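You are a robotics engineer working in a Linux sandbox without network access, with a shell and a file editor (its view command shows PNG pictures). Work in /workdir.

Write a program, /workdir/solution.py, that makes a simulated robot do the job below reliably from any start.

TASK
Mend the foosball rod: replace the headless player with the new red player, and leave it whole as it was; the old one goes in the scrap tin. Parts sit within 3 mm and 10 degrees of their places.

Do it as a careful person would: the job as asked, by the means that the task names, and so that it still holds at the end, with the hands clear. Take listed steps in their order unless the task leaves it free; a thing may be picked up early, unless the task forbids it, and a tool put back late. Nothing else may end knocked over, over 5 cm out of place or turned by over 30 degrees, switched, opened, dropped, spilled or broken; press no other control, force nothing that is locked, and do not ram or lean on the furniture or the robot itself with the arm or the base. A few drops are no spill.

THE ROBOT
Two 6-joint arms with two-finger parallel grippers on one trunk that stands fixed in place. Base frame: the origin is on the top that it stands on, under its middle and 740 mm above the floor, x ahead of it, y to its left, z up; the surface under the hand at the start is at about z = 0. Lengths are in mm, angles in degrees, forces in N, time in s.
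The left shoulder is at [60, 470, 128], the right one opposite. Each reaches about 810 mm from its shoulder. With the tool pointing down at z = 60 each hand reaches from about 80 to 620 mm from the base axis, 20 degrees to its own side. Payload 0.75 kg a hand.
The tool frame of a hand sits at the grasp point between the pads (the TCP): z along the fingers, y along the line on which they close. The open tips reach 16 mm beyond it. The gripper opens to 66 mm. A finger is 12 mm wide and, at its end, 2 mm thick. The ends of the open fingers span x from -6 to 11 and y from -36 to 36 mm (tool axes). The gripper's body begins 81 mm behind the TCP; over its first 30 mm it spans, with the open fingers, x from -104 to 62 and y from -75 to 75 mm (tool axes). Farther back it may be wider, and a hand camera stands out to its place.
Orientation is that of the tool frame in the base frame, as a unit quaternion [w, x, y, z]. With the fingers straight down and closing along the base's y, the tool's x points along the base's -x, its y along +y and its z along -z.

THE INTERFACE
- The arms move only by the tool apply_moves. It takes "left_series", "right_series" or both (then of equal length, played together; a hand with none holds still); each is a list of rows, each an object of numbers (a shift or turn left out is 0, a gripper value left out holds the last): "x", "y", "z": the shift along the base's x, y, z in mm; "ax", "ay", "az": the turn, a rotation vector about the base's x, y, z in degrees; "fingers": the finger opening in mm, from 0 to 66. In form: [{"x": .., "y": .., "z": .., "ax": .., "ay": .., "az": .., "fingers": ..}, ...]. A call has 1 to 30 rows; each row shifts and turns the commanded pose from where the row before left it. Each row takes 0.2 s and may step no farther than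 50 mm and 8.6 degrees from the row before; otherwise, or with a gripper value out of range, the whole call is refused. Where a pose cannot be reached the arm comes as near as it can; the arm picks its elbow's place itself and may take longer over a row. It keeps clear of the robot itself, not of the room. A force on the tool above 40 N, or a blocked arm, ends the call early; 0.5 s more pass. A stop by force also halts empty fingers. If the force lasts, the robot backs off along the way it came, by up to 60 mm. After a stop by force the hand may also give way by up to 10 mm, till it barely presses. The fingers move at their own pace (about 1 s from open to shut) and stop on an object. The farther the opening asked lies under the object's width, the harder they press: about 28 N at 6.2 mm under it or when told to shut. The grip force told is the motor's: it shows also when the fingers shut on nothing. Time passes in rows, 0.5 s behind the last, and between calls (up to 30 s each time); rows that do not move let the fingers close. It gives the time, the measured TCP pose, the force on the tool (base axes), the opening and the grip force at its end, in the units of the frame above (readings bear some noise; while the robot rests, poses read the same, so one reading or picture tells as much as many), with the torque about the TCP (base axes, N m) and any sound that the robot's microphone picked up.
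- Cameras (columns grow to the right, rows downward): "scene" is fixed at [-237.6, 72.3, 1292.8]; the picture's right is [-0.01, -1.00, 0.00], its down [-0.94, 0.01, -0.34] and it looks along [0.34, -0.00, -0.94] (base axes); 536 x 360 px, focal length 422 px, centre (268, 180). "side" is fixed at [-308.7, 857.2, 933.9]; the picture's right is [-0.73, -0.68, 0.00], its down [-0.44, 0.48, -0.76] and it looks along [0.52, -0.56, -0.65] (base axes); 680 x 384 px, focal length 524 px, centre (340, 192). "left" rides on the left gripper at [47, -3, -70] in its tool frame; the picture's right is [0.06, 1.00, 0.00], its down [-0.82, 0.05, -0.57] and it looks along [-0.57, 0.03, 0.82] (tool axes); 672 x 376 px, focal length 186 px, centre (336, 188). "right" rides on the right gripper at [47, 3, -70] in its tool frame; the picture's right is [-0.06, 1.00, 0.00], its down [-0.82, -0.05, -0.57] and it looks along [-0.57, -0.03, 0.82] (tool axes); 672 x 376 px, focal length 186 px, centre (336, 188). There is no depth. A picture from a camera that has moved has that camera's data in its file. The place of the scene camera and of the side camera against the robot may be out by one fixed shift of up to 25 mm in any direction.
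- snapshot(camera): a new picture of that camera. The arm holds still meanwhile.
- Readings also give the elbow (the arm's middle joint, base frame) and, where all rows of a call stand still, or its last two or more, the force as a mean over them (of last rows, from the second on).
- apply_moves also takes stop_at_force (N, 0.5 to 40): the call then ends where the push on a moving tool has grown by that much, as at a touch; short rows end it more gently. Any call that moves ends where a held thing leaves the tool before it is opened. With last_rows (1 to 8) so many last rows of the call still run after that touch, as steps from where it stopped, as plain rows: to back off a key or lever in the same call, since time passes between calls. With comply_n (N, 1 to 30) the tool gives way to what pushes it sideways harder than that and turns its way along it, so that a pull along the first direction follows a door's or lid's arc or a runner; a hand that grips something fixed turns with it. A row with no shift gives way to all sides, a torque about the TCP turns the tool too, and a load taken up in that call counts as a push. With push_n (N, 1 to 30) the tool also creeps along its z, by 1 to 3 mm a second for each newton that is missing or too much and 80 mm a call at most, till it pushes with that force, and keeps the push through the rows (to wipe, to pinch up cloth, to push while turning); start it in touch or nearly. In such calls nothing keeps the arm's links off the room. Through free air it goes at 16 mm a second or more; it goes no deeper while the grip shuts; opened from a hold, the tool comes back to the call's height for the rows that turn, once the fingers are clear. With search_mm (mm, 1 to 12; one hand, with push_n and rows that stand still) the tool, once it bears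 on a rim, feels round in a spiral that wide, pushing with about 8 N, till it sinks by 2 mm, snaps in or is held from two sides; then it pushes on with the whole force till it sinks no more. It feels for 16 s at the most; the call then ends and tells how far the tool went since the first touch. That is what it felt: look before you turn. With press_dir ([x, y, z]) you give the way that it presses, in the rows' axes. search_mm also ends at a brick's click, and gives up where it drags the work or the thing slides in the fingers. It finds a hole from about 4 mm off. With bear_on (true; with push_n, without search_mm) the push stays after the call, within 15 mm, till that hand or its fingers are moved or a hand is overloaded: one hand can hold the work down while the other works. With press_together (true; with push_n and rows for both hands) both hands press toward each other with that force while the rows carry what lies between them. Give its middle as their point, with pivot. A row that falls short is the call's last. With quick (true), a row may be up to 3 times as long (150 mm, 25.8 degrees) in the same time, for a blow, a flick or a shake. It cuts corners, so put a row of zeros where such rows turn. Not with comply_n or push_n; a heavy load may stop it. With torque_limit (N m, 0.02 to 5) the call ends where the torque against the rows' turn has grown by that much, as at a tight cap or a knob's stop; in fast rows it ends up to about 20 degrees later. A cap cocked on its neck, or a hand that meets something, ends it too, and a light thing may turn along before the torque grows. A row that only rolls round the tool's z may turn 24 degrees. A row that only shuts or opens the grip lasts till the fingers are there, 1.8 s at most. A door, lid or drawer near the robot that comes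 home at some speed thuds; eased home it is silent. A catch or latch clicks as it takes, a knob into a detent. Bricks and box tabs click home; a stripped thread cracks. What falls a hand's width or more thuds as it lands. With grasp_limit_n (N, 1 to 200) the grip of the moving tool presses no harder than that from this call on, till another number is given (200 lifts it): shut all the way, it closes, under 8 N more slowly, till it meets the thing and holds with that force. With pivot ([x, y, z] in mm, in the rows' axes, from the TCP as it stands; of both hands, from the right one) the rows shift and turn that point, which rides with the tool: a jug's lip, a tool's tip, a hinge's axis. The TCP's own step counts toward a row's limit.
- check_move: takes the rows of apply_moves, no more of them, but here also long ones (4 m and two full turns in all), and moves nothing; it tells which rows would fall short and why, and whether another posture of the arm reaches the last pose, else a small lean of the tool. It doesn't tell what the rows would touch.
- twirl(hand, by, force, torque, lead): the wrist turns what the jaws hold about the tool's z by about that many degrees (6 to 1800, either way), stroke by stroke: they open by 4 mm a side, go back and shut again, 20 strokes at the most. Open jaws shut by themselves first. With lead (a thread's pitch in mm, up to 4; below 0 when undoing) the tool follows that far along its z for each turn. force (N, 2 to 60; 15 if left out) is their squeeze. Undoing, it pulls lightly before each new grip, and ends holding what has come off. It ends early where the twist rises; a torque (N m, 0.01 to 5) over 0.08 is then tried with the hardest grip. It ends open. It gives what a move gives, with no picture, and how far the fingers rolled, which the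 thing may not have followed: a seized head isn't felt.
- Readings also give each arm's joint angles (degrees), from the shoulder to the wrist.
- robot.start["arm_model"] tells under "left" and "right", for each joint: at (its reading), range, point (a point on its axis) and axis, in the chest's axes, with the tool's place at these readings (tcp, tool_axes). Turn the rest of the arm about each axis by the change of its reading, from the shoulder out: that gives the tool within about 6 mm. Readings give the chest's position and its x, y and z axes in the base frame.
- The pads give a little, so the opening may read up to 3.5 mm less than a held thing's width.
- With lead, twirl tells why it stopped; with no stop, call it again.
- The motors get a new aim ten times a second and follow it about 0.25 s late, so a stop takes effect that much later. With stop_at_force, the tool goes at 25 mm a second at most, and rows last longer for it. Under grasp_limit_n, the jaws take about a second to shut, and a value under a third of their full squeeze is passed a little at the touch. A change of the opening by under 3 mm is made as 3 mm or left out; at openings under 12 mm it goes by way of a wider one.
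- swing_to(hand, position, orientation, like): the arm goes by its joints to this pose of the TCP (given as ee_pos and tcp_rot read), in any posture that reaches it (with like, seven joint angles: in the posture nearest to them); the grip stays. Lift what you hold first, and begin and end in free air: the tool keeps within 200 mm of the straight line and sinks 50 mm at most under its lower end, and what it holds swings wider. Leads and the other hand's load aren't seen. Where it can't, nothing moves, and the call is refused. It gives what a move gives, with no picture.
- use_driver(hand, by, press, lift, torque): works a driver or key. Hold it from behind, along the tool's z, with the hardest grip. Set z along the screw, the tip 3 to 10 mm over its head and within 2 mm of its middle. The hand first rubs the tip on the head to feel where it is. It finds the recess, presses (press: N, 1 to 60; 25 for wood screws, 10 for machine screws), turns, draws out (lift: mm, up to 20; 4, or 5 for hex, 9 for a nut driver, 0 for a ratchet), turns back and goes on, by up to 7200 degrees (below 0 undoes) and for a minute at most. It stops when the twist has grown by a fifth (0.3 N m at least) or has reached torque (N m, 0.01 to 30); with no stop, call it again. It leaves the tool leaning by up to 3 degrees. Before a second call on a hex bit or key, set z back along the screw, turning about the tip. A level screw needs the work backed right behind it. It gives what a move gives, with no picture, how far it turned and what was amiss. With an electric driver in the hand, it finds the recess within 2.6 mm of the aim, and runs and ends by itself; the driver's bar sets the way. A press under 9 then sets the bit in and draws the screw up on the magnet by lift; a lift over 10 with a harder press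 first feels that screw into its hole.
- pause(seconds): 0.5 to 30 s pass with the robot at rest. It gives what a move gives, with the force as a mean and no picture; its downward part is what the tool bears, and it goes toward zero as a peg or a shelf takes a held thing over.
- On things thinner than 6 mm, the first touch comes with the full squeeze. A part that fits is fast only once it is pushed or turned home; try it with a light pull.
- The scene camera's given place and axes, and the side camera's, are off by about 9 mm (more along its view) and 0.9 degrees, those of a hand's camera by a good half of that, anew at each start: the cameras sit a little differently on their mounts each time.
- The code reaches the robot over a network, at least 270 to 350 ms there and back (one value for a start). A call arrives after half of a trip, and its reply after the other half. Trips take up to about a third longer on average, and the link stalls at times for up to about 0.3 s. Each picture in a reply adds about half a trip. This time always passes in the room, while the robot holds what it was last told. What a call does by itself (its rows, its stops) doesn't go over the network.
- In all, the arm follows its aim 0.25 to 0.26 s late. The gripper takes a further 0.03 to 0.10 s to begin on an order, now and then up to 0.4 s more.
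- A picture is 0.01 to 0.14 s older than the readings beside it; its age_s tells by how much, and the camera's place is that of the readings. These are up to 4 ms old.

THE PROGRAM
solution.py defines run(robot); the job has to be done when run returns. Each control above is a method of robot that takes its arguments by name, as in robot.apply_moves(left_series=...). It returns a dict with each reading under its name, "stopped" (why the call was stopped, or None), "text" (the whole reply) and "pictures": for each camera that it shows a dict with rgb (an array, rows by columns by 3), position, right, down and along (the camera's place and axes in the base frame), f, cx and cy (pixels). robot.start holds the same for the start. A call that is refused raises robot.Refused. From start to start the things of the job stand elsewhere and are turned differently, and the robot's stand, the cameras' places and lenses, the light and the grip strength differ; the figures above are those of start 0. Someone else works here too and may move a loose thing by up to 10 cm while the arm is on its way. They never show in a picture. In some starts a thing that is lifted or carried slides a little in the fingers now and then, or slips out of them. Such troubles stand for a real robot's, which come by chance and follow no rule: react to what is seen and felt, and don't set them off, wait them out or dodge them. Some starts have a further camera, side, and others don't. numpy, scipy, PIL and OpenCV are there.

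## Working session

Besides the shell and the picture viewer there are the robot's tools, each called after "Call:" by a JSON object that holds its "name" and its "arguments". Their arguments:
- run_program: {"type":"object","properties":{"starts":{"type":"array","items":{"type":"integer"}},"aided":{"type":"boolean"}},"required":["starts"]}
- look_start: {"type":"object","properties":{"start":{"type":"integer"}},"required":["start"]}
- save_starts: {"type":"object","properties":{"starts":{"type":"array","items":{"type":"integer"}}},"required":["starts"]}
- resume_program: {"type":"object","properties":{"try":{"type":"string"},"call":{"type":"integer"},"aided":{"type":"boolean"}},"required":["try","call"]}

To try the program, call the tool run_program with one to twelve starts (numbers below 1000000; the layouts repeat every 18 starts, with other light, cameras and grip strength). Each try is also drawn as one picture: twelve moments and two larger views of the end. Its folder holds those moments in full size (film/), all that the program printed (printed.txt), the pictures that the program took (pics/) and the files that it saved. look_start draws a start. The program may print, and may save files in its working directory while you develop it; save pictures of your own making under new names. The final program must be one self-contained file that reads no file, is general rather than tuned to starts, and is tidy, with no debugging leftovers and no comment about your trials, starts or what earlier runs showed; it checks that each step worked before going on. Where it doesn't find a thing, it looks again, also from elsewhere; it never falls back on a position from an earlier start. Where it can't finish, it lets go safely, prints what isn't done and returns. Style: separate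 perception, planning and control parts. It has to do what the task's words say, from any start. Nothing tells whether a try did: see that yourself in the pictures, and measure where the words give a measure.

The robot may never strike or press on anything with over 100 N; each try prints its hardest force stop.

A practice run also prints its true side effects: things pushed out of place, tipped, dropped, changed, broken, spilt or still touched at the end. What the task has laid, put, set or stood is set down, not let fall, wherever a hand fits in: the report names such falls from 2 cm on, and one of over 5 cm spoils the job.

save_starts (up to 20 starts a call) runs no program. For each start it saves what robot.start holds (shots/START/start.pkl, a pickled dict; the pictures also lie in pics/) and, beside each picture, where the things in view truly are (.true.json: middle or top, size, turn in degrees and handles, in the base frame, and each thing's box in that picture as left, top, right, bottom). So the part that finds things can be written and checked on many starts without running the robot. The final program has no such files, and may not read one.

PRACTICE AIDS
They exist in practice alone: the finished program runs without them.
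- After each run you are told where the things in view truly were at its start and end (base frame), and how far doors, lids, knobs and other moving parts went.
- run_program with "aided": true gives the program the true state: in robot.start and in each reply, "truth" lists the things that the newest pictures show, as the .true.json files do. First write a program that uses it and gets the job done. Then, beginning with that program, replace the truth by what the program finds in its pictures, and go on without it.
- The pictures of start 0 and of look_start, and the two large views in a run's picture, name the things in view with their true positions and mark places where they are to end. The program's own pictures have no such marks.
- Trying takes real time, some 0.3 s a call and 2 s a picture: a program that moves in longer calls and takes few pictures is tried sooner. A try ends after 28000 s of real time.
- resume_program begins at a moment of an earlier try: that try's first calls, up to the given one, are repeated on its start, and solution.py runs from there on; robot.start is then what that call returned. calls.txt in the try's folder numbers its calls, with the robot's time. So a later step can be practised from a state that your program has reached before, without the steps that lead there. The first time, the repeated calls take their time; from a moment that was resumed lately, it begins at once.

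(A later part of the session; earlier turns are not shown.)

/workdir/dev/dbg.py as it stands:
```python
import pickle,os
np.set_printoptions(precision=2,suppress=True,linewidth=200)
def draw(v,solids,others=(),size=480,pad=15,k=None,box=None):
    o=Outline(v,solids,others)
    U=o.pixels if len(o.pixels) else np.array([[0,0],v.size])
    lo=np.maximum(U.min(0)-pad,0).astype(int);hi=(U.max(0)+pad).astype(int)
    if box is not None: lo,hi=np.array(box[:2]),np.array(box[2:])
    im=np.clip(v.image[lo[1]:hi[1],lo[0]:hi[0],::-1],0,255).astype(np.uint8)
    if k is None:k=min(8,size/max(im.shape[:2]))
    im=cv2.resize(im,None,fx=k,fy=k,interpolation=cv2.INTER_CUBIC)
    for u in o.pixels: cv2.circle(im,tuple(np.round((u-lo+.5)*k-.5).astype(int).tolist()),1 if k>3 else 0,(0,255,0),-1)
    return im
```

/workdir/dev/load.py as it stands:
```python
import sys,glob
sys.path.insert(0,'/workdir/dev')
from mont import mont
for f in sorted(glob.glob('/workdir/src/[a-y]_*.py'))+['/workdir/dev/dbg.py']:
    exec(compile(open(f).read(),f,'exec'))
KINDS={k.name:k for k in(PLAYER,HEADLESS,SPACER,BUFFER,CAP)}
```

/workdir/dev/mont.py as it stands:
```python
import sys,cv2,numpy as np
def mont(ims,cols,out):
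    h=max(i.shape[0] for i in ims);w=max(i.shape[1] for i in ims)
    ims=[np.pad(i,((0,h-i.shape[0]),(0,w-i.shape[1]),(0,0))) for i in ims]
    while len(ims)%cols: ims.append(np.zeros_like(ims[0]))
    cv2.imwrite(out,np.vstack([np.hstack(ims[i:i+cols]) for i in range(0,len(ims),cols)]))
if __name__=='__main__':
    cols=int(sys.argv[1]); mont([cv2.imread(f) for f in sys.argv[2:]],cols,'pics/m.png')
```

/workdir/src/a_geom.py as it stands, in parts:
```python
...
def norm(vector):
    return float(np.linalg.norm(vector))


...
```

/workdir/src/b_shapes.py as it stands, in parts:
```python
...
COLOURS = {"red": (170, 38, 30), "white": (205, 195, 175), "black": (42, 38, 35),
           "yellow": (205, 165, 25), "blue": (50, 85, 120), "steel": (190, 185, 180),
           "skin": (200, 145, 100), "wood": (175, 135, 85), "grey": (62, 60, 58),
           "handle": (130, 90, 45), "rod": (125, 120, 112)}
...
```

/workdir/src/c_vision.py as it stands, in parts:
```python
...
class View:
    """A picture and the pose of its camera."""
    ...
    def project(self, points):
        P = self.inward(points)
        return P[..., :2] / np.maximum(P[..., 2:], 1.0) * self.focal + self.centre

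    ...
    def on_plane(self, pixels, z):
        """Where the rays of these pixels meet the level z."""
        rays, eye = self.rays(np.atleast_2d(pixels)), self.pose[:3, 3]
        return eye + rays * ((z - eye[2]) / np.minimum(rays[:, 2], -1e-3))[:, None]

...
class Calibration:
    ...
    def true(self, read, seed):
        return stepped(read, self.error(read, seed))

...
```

```bash
cd /workdir && cat > dev/truth.py <<'E'
import json,glob
def truth(s):
    th={}
    for f in glob.glob(f'/workdir/shots/{s}/pics/*.true.json'):
        for t in json.load(open(f))['things']:
            th[(t['name'],tuple(t.get('centre',t.get('top'))))]=t
    cap=[t for t in th.values() if t['name']=='yellow end cap'][0]
    new=[t for t in th.values() if t['name']=='red player' and t['centre'][2]<30]
    tin=[t for t in th.values() if t['name']=='foot scrap']
    return cap,new[0] if new else None,tin[0] if tin else None
E
cat > dev/t11.py <<'E'
exec(open('/workdir/dev/load.py').read())
from truth import truth
ims=[]
for s in range(58):
    cap,new,tin=truth(s);st=pickle.load(open(f'shots/{s}/start.pkl','rb'))
    print(s,s%18,cap['centre'][:2],cap['yaw'],new['centre'][:2],new['yaw'],tin['top'][:2],tin['yaw'],np.round(st['left_ee_pos']),np.round(st['left_joint angles']))
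    if s>=18: ims.append(cv2.resize(st['pictures']['left']['rgb'][:,:,::-1],None,fx=.55,fy=.55,interpolation=cv2.INTER_AREA))
mont(ims,5,'pics/m.png')
E
python3 dev/t11.py
```

```text
0 0 [140.0, 100.0] -90.0 [145.0, 238.0] 155.0 [190.0, -170.0] -90.0 [300. 470. 326.] [  0. -19.   0.  91.  -0. 109.   0.]
1 1 [240.0, 200.0] -90.0 [340.0, 225.0] 74.0 [290.0, -70.0] -90.0 [278. 404. 402.] [ 17. -15.   0.  71.   0. 124.  17.]
2 2 [240.0, 100.0] -90.0 [190.0, -19.0] 160.0 [290.0, -170.0] -90.0 [300. 470. 326.] [ -0. -19.   0.  91.   0. 109.  -0.]
3 3 [140.0, 100.0] -90.0 [260.0, 76.0] -51.0 [190.0, -170.0] -90.0 [262. 238. 400.] [ 49.   1.   0.  54.   0. 126.  49.]
4 4 [240.0, 150.0] -90.0 [96.0, 177.0] -19.0 [290.0, -120.0] -90.0 [291. 302. 402.] [ 36.  -4.   0.  59.   0. 125.  36.]
5 5 [240.0, 100.0] -90.0 [276.0, 203.0] 30.0 [290.0, -170.0] -90.0 [300. 471. 326.] [ -0. -19.   0.  91.   0. 109.  -0.]
6 6 [240.0, 200.0] -90.0 [222.0, 316.0] 38.0 [290.0, -70.0] -90.0 [288. 360. 402.] [ 26. -10.   0.  66.  -0. 124.  26.]
7 7 [240.0, 200.0] -90.0 [477.0, 293.0] 1.0 [290.0, -70.0] -90.0 [280. 312. 401.] [ 36.  -7.   0.  63.   0. 125.  36.]
8 8 [240.0, 200.0] -90.0 [153.0, 335.0] 173.0 [290.0, -70.0] -90.0 [290. 370. 402.] [ 24. -11.   0.  67.  -0. 124.  23.]
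9 9 [240.0, 100.0] -90.0 [221.0, 358.0] -156.0 [290.0, -170.0] -90.0 [300. 470. 326.] [ -0. -19.   0.  91.   0. 109.  -0.]
10 10 [140.0, 100.0] -90.0 [260.0, 50.0] 36.0 [190.0, -170.0] -90.0 [263. 326. 402.] [ 35. -11.   0.  67.   0. 124.  35.]
11 11 [240.0, 200.0] -90.0 [301.0, 310.0] -106.0 [290.0, -70.0] -90.0 [248. 338. 402.] [ 35. -14.   0.  70.   0. 124.  35.]
12 12 [140.0, 100.0] -90.0 [103.0, 311.0] 38.0 [190.0, -170.0] -90.0 [269. 320. 402.] [ 36.  -9.   0.  65.   0. 124.  36.]
13 13 [240.0, 200.0] -90.0 [50.0, 291.0] -69.0 [290.0, -70.0] -90.0 [265. 325. 402.] [ 35. -11.   0.  67.  -0. 124.  35.]
14 14 [240.0, 200.0] -90.0 [411.0, 429.0] -76.0 [290.0, -70.0] -90.0 [265. 324. 402.] [ 35. -11.   0.  67.   0. 124.  35.]
15 15 [140.0, 100.0] -90.0 [114.0, 255.0] -50.0 [190.0, -170.0] -90.0 [286. 306. 401.] [ 36.  -5.   0.  61.   0. 125.  36.]
16 16 [190.0, 150.0] -90.0 [243.0, 29.0] 78.0 [240.0, -120.0] -90.0 [270. 321. 402.] [ 36.  -9.   0.  65.   0. 124.  36.]
17 17 [240.0, 200.0] -90.0 [215.0, 297.0] -25.0 [290.0, -70.0] -90.0 [257. 331. 402.] [ 35. -12.   0.  68.   0. 124.  35.]
18 0 [140.0, 100.0] -90.0 [145.0, 238.0] 155.0 [190.0, -170.0] -90.0 [276. 315. 401.] [ 36.  -8.   0.  64.   0. 124.  36.]
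19 1 [240.0, 200.0] -90.0 [340.0, 225.0] 74.0 [290.0, -70.0] -90.0 [260. 329. 402.] [ 35. -12.   0.  68.   0. 124.  35.]
20 2 [240.0, 100.0] -90.0 [190.0, -19.0] 160.0 [290.0, -170.0] -90.0 [300. 470. 326.] [ -0. -19.   0.  91.   0. 109.  -0.]
21 3 [140.0, 100.0] -90.0 [260.0, 76.0] -51.0 [190.0, -170.0] -90.0 [262. 238. 400.] [ 49.   1.   0.  54.   0. 126.  49.]
22 4 [240.0, 150.0] -90.0 [96.0, 177.0] -19.0 [290.0, -120.0] -90.0 [266. 324. 402.] [ 35. -10.   0.  66.   0. 124.  35.]
23 5 [240.0, 100.0] -90.0 [276.0, 203.0] 30.0 [290.0, -170.0] -90.0 [300. 471. 326.] [ -0. -19.   0.  91.   0. 109.  -0.]
24 6 [240.0, 200.0] -90.0 [222.0, 316.0] 38.0 [290.0, -70.0] -90.0 [242. 342. 402.] [ 35. -16.   0.  72.  -0. 124.  35.]
25 7 [240.0, 200.0] -90.0 [477.0, 293.0] 1.0 [290.0, -70.0] -90.0 [287. 305. 401.] [ 36.  -5.   0.  60.   0. 125.  36.]
26 8 [240.0, 200.0] -90.0 [153.0, 335.0] 173.0 [290.0, -70.0] -90.0 [263. 326. 402.] [ 35. -11.   0.  67.   0. 124.  35.]
27 9 [240.0, 100.0] -90.0 [221.0, 358.0] -156.0 [290.0, -170.0] -90.0 [300. 470. 326.] [ -0. -19.   0.  91.   0. 109.  -0.]
28 10 [140.0, 100.0] -90.0 [260.0, 50.0] 36.0 [190.0, -170.0] -90.0 [258. 330. 402.] [ 35. -12.   0.  68.   0. 124.  35.]
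29 11 [240.0, 200.0] -90.0 [301.0, 310.0] -106.0 [290.0, -70.0] -90.0 [291. 302. 401.] [ 36.  -4.   0.  59.  -0. 125.  36.]
30 12 [140.0, 100.0] -90.0 [103.0, 311.0] 38.0 [190.0, -170.0] -90.0 [305. 287. 400.] [ 37.   0.   0.  54.   0. 126.  37.]
31 13 [240.0, 200.0] -90.0 [50.0, 291.0] -69.0 [290.0, -70.0] -90.0 [290. 364. 402.] [ 25. -10.   0.  66.  -0. 124.  25.]
32 14 [240.0, 200.0] -90.0 [411.0, 429.0] -76.0 [290.0, -70.0] -90.0 [285. 307. 401.] [ 36.  -5.   0.  61.   0. 125.  36.]
33 15 [140.0, 100.0] -90.0 [114.0, 255.0] -50.0 [190.0, -170.0] -90.0 [292. 299. 402.] [ 36.  -3.   0.  58.   0. 125.  36.]
34 16 [190.0, 150.0] -90.0 [243.0, 29.0] 78.0 [240.0, -120.0] -90.0 [264. 325. 402.] [ 35. -11.   0.  67.   0. 124.  35.]
35 17 [240.0, 200.0] -90.0 [215.0, 297.0] -25.0 [290.0, -70.0] -90.0 [251. 335. 402.] [ 35. -14.   0.  70.   0. 124.  35.]
36 0 [140.0, 100.0] -90.0 [145.0, 238.0] 155.0 [190.0, -170.0] -90.0 [296. 295. 401.] [ 36.  -2.   0.  57.   0. 125.  36.]
37 1 [240.0, 200.0] -90.0 [340.0, 225.0] 74.0 [290.0, -70.0] -90.0 [275. 316. 401.] [ 36.  -8.   0.  64.   0. 124.  36.]
38 2 [240.0, 100.0] -90.0 [190.0, -19.0] 160.0 [290.0, -170.0] -90.0 [300. 470. 326.] [ -0. -19.   0.  91.   0. 109.  -0.]
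39 3 [140.0, 100.0] -90.0 [260.0, 76.0] -51.0 [190.0, -170.0] -90.0 [292. 299. 401.] [ 36.  -3.   0.  59.   0. 125.  36.]
40 4 [240.0, 150.0] -90.0 [96.0, 177.0] -19.0 [290.0, -120.0] -90.0 [293. 353. 402.] [ 27.  -9.   0.  65.   0. 124.  27.]
41 5 [240.0, 100.0] -90.0 [276.0, 203.0] 30.0 [290.0, -170.0] -90.0 [307. 285. 400.] [ 37.   1.   0.  54.  -0. 126.  37.]
42 6 [240.0, 200.0] -90.0 [222.0, 316.0] 38.0 [290.0, -70.0] -90.0 [257. 331. 402.] [ 35. -12.   0.  68.  -0. 124.  35.]
43 7 [240.0, 200.0] -90.0 [477.0, 293.0] 1.0 [290.0, -70.0] -90.0 [267. 322. 401.] [ 35. -10.   0.  66.   0. 124.  35.]
44 8 [240.0, 200.0] -90.0 [153.0, 335.0] 173.0 [290.0, -70.0] -90.0 [279. 407. 402.] [ 16. -15.   0.  71.  -0. 124.  16.]
45 9 [240.0, 100.0] -90.0 [221.0, 358.0] -156.0 [290.0, -170.0] -90.0 [300. 470. 326.] [ -0. -19.   0.  91.   0. 109.  -0.]
46 10 [140.0, 100.0] -90.0 [260.0, 50.0] 36.0 [190.0, -170.0] -90.0 [292. 300. 402.] [ 36.  -3.   0.  59.   0. 125.  36.]
47 11 [240.0, 200.0] -90.0 [301.0, 310.0] -106.0 [290.0, -70.0] -90.0 [291. 302. 401.] [ 36.  -4.   0.  59.   0. 125.  36.]
48 12 [140.0, 100.0] -90.0 [103.0, 311.0] 38.0 [190.0, -170.0] -90.0 [264. 237. 400.] [ 49.   1.   0.  54.   0. 126.  49.]
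49 13 [240.0, 200.0] -90.0 [50.0, 291.0] -69.0 [290.0, -70.0] -90.0 [271. 367. 402.] [ 26. -14.   0.  70.  -0. 124.  26.]
50 14 [240.0, 200.0] -90.0 [411.0, 429.0] -76.0 [290.0, -70.0] -90.0 [262. 327. 402.] [ 35. -11.   0.  67.   0. 124.  35.]
51 15 [140.0, 100.0] -90.0 [114.0, 255.0] -50.0 [190.0, -170.0] -90.0 [264. 237. 400.] [ 49.   1.   0.  54.   0. 126.  49.]
52 16 [190.0, 150.0] -90.0 [243.0, 29.0] 78.0 [240.0, -120.0] -90.0 [280. 363. 402.] [ 26. -12.   0.  68.   0. 124.  26.]
53 17 [240.0, 200.0] -90.0 [215.0, 297.0] -25.0 [290.0, -70.0] -90.0 [273. 318. 402.] [ 36.  -8.   0.  64.   0. 124.  36.]
54 0 [140.0, 100.0] -90.0 [145.0, 238.0] 155.0 [190.0, -170.0] -90.0 [300. 470. 326.] [  0. -19.   0.  91.  -0. 109.   0.]
55 1 [240.0, 200.0] -90.0 [340.0, 225.0] 74.0 [290.0, -70.0] -90.0 [273. 317. 402.] [ 36.  -8.   0.  64.   0. 124.  36.]
56 2 [240.0, 100.0] -90.0 [190.0, -19.0] 160.0 [290.0, -170.0] -90.0 [300. 470. 326.] [ -0. -19.   0.  91.   0. 109.  -0.]
57 3 [140.0, 100.0] -90.0 [260.0, 76.0] -51.0 [190.0, -170.0] -90.0 [308. 320. 401.] [ 31.  -3.   0.  58.   0. 125.  31.]
```

View /workdir/pics/m.png

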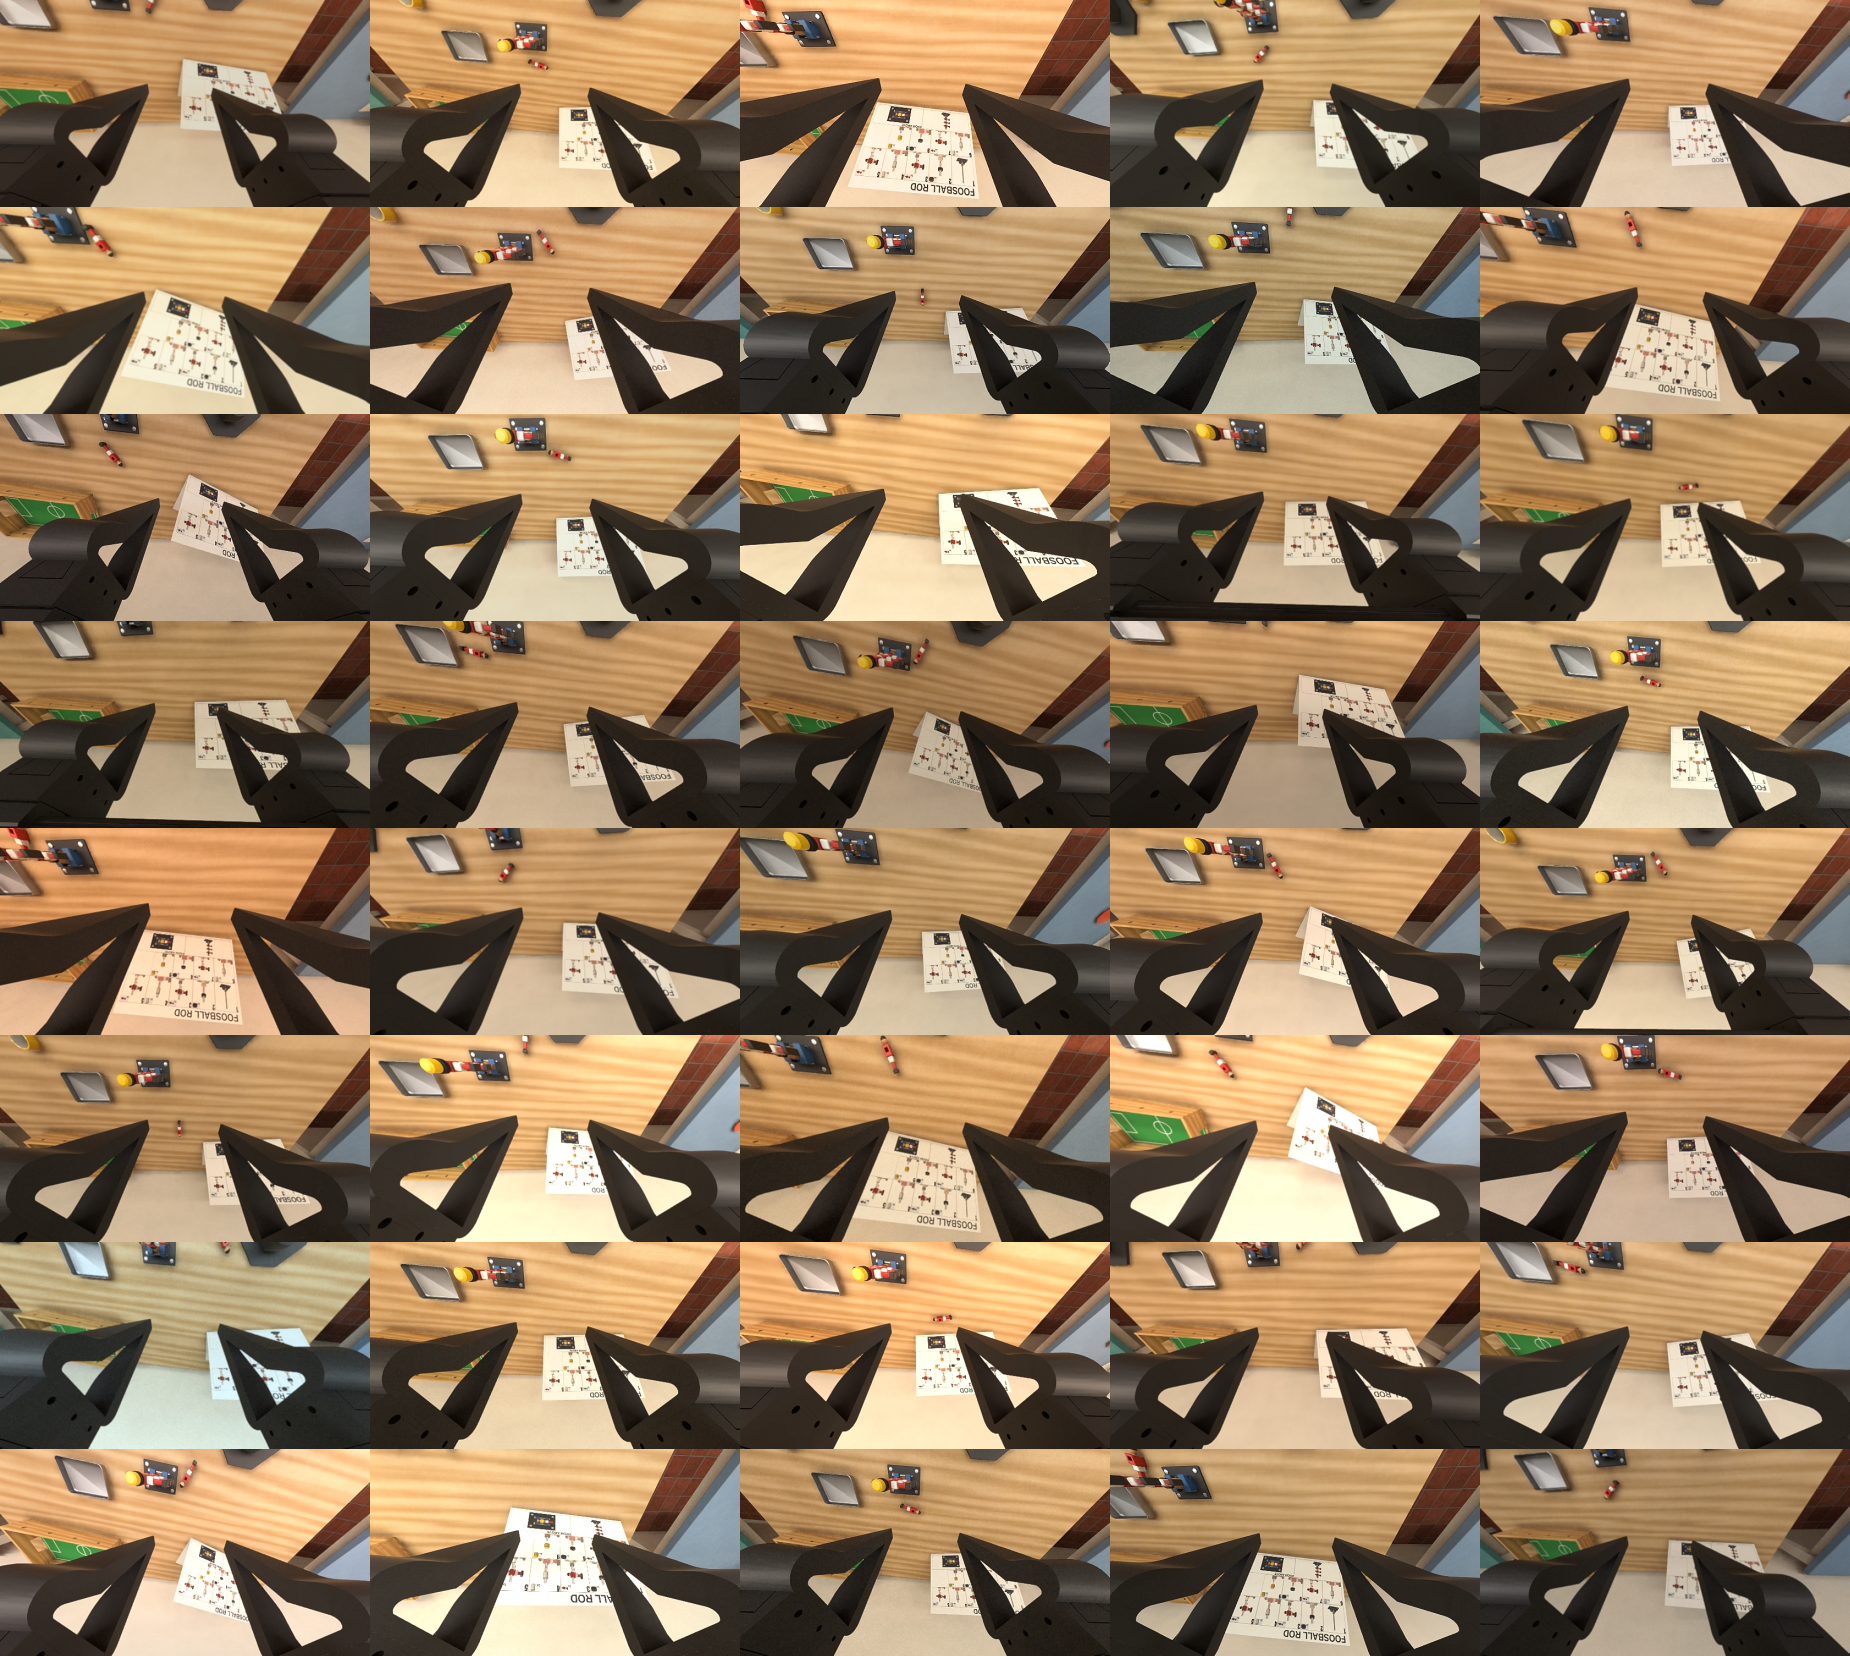

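```bash
cd /workdir && cat > dev/t12.py <<'E'
exec(open('/workdir/dev/load.py').read())
from truth import truth
SHADES = {"wood": (0.42, 1.6), "red": (0.35, 1.6), "white": (0.45, 1.6), "black": (0.1, 1.9), "yellow": (0.45, 1.5), "blue": (0.45, 2.0)}
def balance(v):
    px=np.mgrid[4:v.size[0]:8,4:v.size[1]:8].reshape(2,-1).T
    P=v.on_plane(px,0);c=v.image[px[:,1],px[:,0]]
    ok=(np.abs(P[:,0]-250)<300)&(np.abs(P[:,1])<500)&(c[:,0]>1.15*c[:,2])&(c[:,1]>60)
    t=np.median(c[ok],axis=0)
    return v.image*(np.array(COLOURS['wood'])/t).astype(np.float32),t
def labels(im):
    d=[]
    for n,(lo,hi) in SHADES.items():
        c=np.array(COLOURS[n],np.float32)
        s=np.clip(im@c/(c@c),lo,hi)
        d.append(np.linalg.norm(im-s[...,None]*c,axis=-1))
    return np.argmin(d,axis=0)
pal=np.array([COLOURS[n][::-1] for n in SHADES],np.uint8)
ims=[]
for s in [int(a) for a in sys.argv[2:]]:
    st=pickle.load(open(f'shots/{s}/start.pkl','rb'))
    v=View(st['pictures'][sys.argv[1]]);im,t=balance(v);print(s,t)
    cap,new,tin=truth(s)
    u=v.project([cap['centre'][0],cap['centre'][1],100]).astype(int)
    x0=np.clip(u[0]-110,0,v.size[0]-220);y0=np.clip(u[1]-65,0,v.size[1]-130)
    for a in (np.clip(v.image,0,255).astype(np.uint8)[:,:,::-1],pal[labels(im)]):
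        ims.append(cv2.resize(a[y0:y0+130,x0:x0+220],None,fx=2,fy=2,interpolation=cv2.INTER_NEAREST))
mont(ims,4,'pics/m.png')
E
python3 dev/t12.py left 19 23 26 29 35 44 46 48 50 53 41 37
```

```text
19 [218.6  163.38 102.22]
23 [225.68 178.68 116.12]
26 [174.53 146.95 101.47]
29 [214.81 170.83 114.88]
35 [154.29 114.74  72.46]
44 [236.3  181.78 120.6 ]
46 [253.85 194.38 129.32]
48 [189.39 170.57 127.48]
50 [244.9  179.26 115.26]
53 [234.83 177.77 123.74]
41 [204.54 156.01 103.28]
37 [204.4  162.58 108.02]
```

View /workdir/pics/m.png

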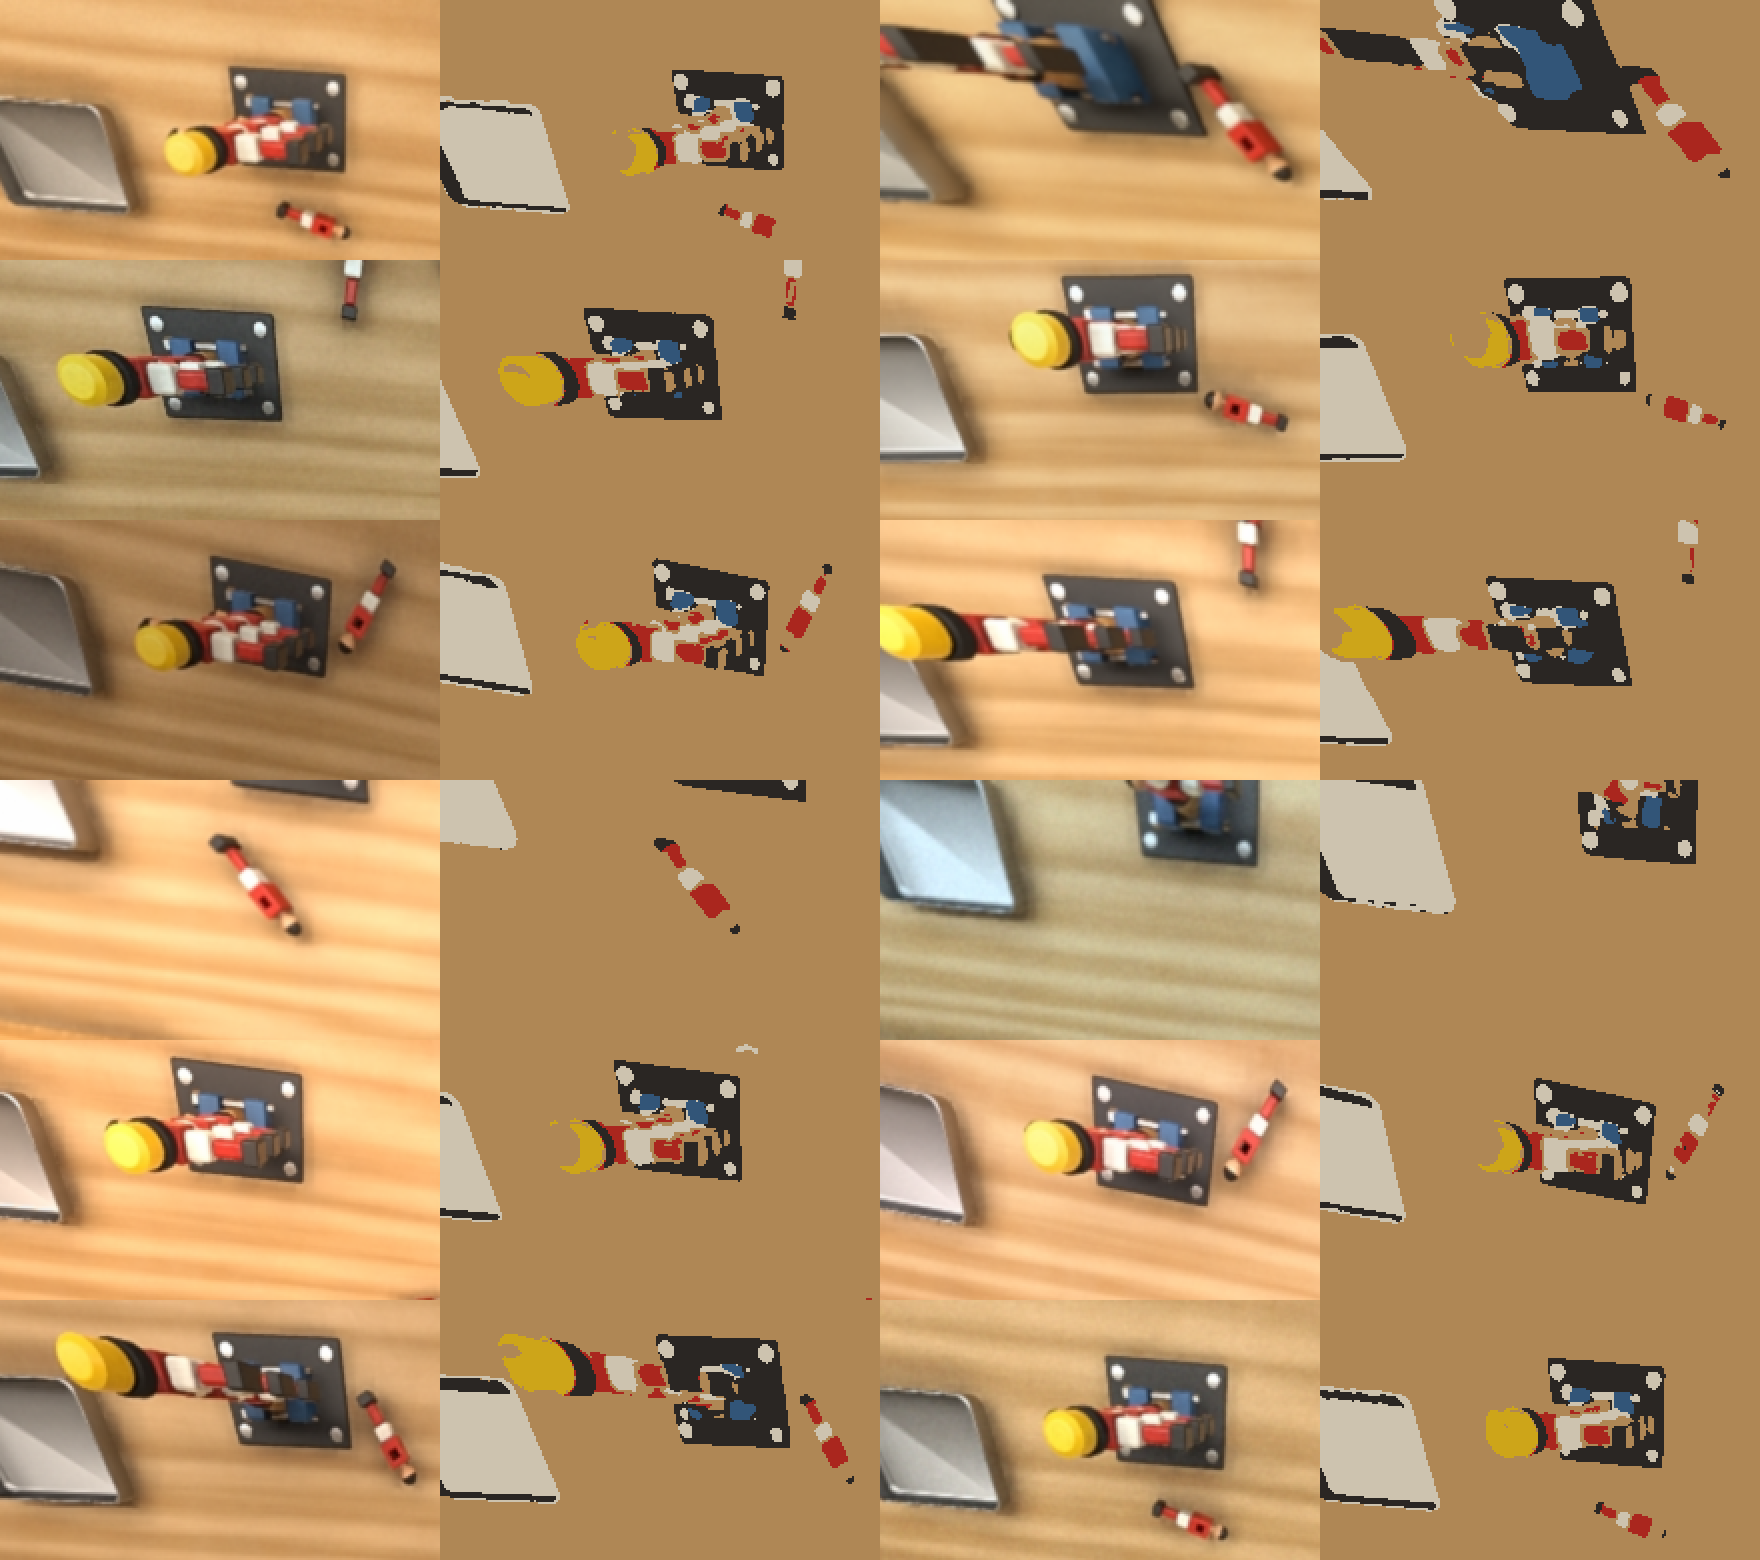

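```bash
cd /workdir && head -60 runs/006_start7/printed.txt; head -20 runs/006_start7/calls.txt; python3 - <<'E'
import pickle,numpy as np
st=pickle.load(open('shots/7/start.pkl','rb'))
print([k for k in st]);print(st['arm_model']['left']);print(st['text'][:1500])
E
```

```text
mount 0.8508917163643508 [ 41.7    1.4  -74.96]
go [  0.  20. 320.] [-2.2  -0.4   1.7  -0.49  1.13 -0.32] [ 1.7 -0.1  7.5] 66.0 None
   look a 0.91 306 [-1.3   2.39 -1.05 -0.21  0.74 -1.86]
go [ 70.  40. 290.] [ 2.29 -0.42  2.68 -0.83 -0.1   0.14] [-7.1  4.9 -4.8] 66.0 None
   look b 0.88 377 [-0.31  2.03  0.48  0.08  0.06 -0.04]
go [  0.  10. 285.] [-0.73  2.55  2.64 -0.34 -0.74 -0.33] [ 7.9 -9.1  9.1] 66.0 None
   look b 0.92 345 [-1.95 -0.97  0.11  0.13  0.08 -0.22]
go [  0.   0. 280.] [-0.88  0.18  1.07 -0.14 -0.03  0.24] [-3.   5.4 -2.1] 66.0 None
   look b 0.91 363 [ 0.45 -0.38 -0.61  0.12 -0.    0.11]
grip 42 42.0
go [  0.   0. 268.] [-0.51 -0.53 -0.12  0.03 -0.11 -0.33] [  6.1 -10.1   7.5] 42.0 None
go [  0.   0. 246.] [-0.5   0.44 -0.19 -0.05  0.29  0.2 ] [  6.6 -10.3   6.5] 42.0 None
   look pre0 0.89 447 [-0.04  0.33 -0.13 -0.01  0.03 -0.02]
grip 0 19.8
   held 0.53 70 [-1.45  0.34 18.5 ] [-0.33  0.45  0.1 ]
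   look grip0 0.91 353 [ 0.08  0.04 -0.16  0.01 -0.    0.04]
go [  0.     0.   249.61] [-0.09  0.94 -3.91  0.35  0.4   0.04] [-0.6  4.6 -9.2] 19.8 None
go [  0.     0.   255.61] [-0.71  1.3  -3.18  0.66  0.72  0.02] [  3.4  -1.8 -10.8] 19.8 None
go [  0.     0.   263.61] [-2.24  2.46 -1.25  0.82  0.89  0.16] [ 0.4  1.5 -8.4] 19.8 None
go [  0.     0.   273.61] [-2.24  2.42 -2.05  0.9   0.8  -0.18] [-5.3  8.6 -8.1] 19.8 None
   held 0.55 70 [-1.66  0.55 18.33] [-0.99 -0.81  0.06]
   look off0 0.92 314 [ 0.04 -0.18 -0.15  0.03  0.01  0.05]
go [  0.     0.   298.61] [-2.08  2.15 -1.06  0.9   0.79  0.1 ] [ -6.8  10.7 -10.3] 19.8 None
   held 0.58 68 [-2.15  0.44 18.67] [-1.22 -1.66  0.2 ]
   look above0 0.9 288 [ 0.01 -0.21  0.27  0.04  0.01 -0.12]
go [120.  60. 285.] [-0.85  0.37  0.16  0.47  0.57  0.11] [-9.6  5.4 -7.4] 19.8 None
go [120.    60.    43.61] [-0.9   0.48 -1.21 -0.07  0.18 -0.57] [ 0.5 -0.5  3.1] 19.8 None
   held 0.55 69 [-2.31  0.39 19.22] [-0.78 -1.45  0.27]
go [120.    60.    26.61] [-0.4   0.35 -0.19 -0.06  0.17 -0.38] [ 2.4 -1.4  5.2] 19.8 None
go [120.    60.    21.61] [ 0.01  0.18 -0.08 -0.05  0.16 -0.38] [ 2.4 -2.   4.7] 19.8 None
go [120.    60.    18.61] [-0.1   0.19 -0.28 -0.05  0.16 -0.21] [1.8 0.2 7.3] 19.8 None
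go [120.    60.    15.61] [ 0.    0.09  2.52 -0.21  0.16 -0.21] [ 1.  -0.4 13.9] 19.8 None
   held 0.62 69 [-2.33  0.31 19.33] [-0.08 -1.34  0.37]
grip 42 41.9
go [120.    60.    53.61] [-3.54  3.03 -5.56  0.64  1.09 -0.09] [-0.6  1.7 -8.3] 41.9 None
go [120.  60. 285.] [ 2.58 -1.22 -1.96  0.14  0.24 -0.37] [ -9.2   8.6 -10.1] 41.9 None
go [  0.   0. 275.] [ 1.13 -0.42  4.63 -0.52 -0.52  0.61] [ 8.  -9.8  8.3] 41.9 None
   look rod0 0.87 341 [ 0.03 -0.22  0.53  0.02  0.02  0.03]
grip 42 41.9
go [  0.   0. 268.] [-0.25  0.23  0.11 -0.04 -0.18  0.48] [  7.5 -10.1   7.9] 41.9 None
go [  0.   0. 230.] [-0.16  0.03  0.56 -0.29  0.07 -0.25] [-5.1 10.5 -7.1] 41.9 None
   look pre1 0.85 427 [0.13 0.13 0.32 0.01 0.   0.05]
grip 0 23.8
   held 1.0 26 [-0.27  0.37 21.4 ] [ 0.27 -0.95 -0.46]
   look grip1 0.88 356 [-0.    0.35 -0.44 -0.07 -0.02  0.05]
go [  0.     0.   252.53] [ 0.84 -0.36 -1.07  0.03 -0.09 -0.11] [-7.8  7.5 -8.1] 23.8 None
go [  0.     0.   274.03] [ 0.08 -0.39 -0.58  0.2   0.07  0.15] [ -7.1   9.6 -10.3] 23.8 None
   held 0.92 58 [-1.13  0.38 22.64] [ 0.18 -0.78 -0.06]
   look off1 0.91 311 [-0.15  0.36 -0.84 -0.05  0.    0.04]
go [  0.     0.   299.03] [ 0.99 -1.07 -0.3   0.12 -0.02  0.41] [ -6.7   8.7 -10.8] 23.8 None
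   held 0.98 58 [-1.26  0.39 23.11] [ 0.38  1.05 -0.29]
   look above1 0.92 294 [ 0.05  0.15 -0.91 -0.06  0.02  0.07]
go [120. 110. 285.] [-1.37  1.09 -0.61  0.23  0.51 -0.04] [-12.1   4.6  -7.2] 23.8 None
go [120.   110.    44.03] [-0.65 -0.09 -0.23 -0.21 -0.14 -0.35] [ 1.7 -1.8  6.2] 23.8 None
   held 0.98 58 [-1.13  0.33 23.31] [ 0.35  3.35 -0.27]
go [120.   110.    27.03] [ 0.33 -0.61 -0.31 -0.03  0.18  0.16] [ 2.1 -2.   5.5] 23.8 None
go [120.   110.    22.03] [ 0.68 -0.19 -0.3   0.13  0.18 -0.96] [ 2.8 -1.8  5.4] 23.8 None
go [120.   110.    19.03] [ 0.43 -0.27  0.2  -0.02  0.17  0.18] [ 5.1 -2.5 11.6] 23.8 None
go [120.   110.    16.03] [ 0.46 -0.37  3.1  -0.02  0.17 -0.39] [-0.9  0.3 17.1] 23.8 None
   held 0.98 58 [-0.93  0.33 23.2 ] [0.34 5.25 0.  ]
1 4.0 s apply_moves
2 4.3 s snapshot
3 6.7 s apply_moves
4 7.1 s snapshot
5 10.1 s apply_moves
6 10.4 s snapshot
7 13.4 s apply_moves
8 13.7 s snapshot
9 15.9 s apply_moves
10 17.5 s apply_moves
11 19.6 s apply_moves
12 19.9 s snapshot
13 22.4 s apply_moves
14 22.7 s snapshot
15 24.5 s apply_moves
16 26.4 s apply_moves
17 28.3 s apply_moves
18 30.1 s apply_moves
19 30.5 s snapshot
20 32.4 s apply_moves
['stopped', 'text', 'time_s', 'left_ee_pos', 'left_tcp_rot', 'left_wrist_force', 'left_wrist_torque', 'left_finger_gap', 'left_finger_force', 'left_joint angles', 'left_elbow', 'right_ee_pos', 'right_tcp_rot', 'right_wrist_force', 'right_wrist_torque', 'right_finger_gap', 'right_finger_force', 'right_joint angles', 'right_elbow', 'chest position', 'chest axes', 'pictures', 'arm_model']
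{'at': [35.73, -6.74, 0.0, 62.7, 0.08, 124.59, 35.72], 'range': [[-175.0, 175.0], [-104.0, 70.0], [0.0, 0.0], [2.0, 178.0], [-175.0, 175.0], [-105.0, 126.0], [-175.0, 175.0]], 'point': [[60.0, 470.0, -48.0], [60.0, 470.0, 0.0], [60.0, 470.0, 0.0], [79.4, 456.0, 305.0], [213.9, 359.2, 416.9], [281.2, 310.9, 472.9], [280.3, 311.3, 368.1]], 'axis': [[0.0, 0.0, -1.0], [0.584, 0.8118, 0.0], [0.0, 0.0, 0.0], [0.584, 0.8118, 0.0], [-0.6727, 0.4839, -0.5598], [0.5846, 0.8113, -0.0011], [0.0084, -0.0047, 1.0]], 'slides': [False, False, False, False, False, False, False], 'tcp': [279.6, 311.8, 273.1], 'tool_axes': [[-1.0, 0.0002, 0.0077], [0.0003, 1.0, 0.0047], [-0.0077, 0.0047, -1.0]]}
time_s: 0.0
left_ee_pos: [279.6, 311.8, 401.2]
left_tcp_rot: [-0.004, 0.0, 1.0, 0.003]
left_wrist_force: [0.5, 0.1, 0.8]
left_wrist_torque: [0.02, -0.01, 0.0]
left_finger_gap: 66.0
left_finger_force: 0.1
left_joint angles: [35.7, -6.7, 0.0, 62.7, 0.1, 124.6, 35.7]
left_elbow: [79.0, 456.0, 433.0]
right_ee_pos: [300.8, -470.0, 326.3]
right_tcp_rot: [-0.003, 0.0, 1.0, 0.0]
right_wrist_force: [-0.2, 0.2, 0.4]
right_wrist_torque: [0.01, -0.02, 0.0]
right_finger_gap: 66.0
right_finger_force: 0.0
right_joint angles: [0.0, -19.3, 0.0, 90.8, 0.0, 108.9, -0.1]
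right_elbow: [17.1, -470.1, 430.9]
chest position: [0.0, 0.0, 127.9]
chest axes: [[1.0, 0.0, 0.0], [0.0, 1.0, 0.0], [0.0, 0.0, 1.0]]
```

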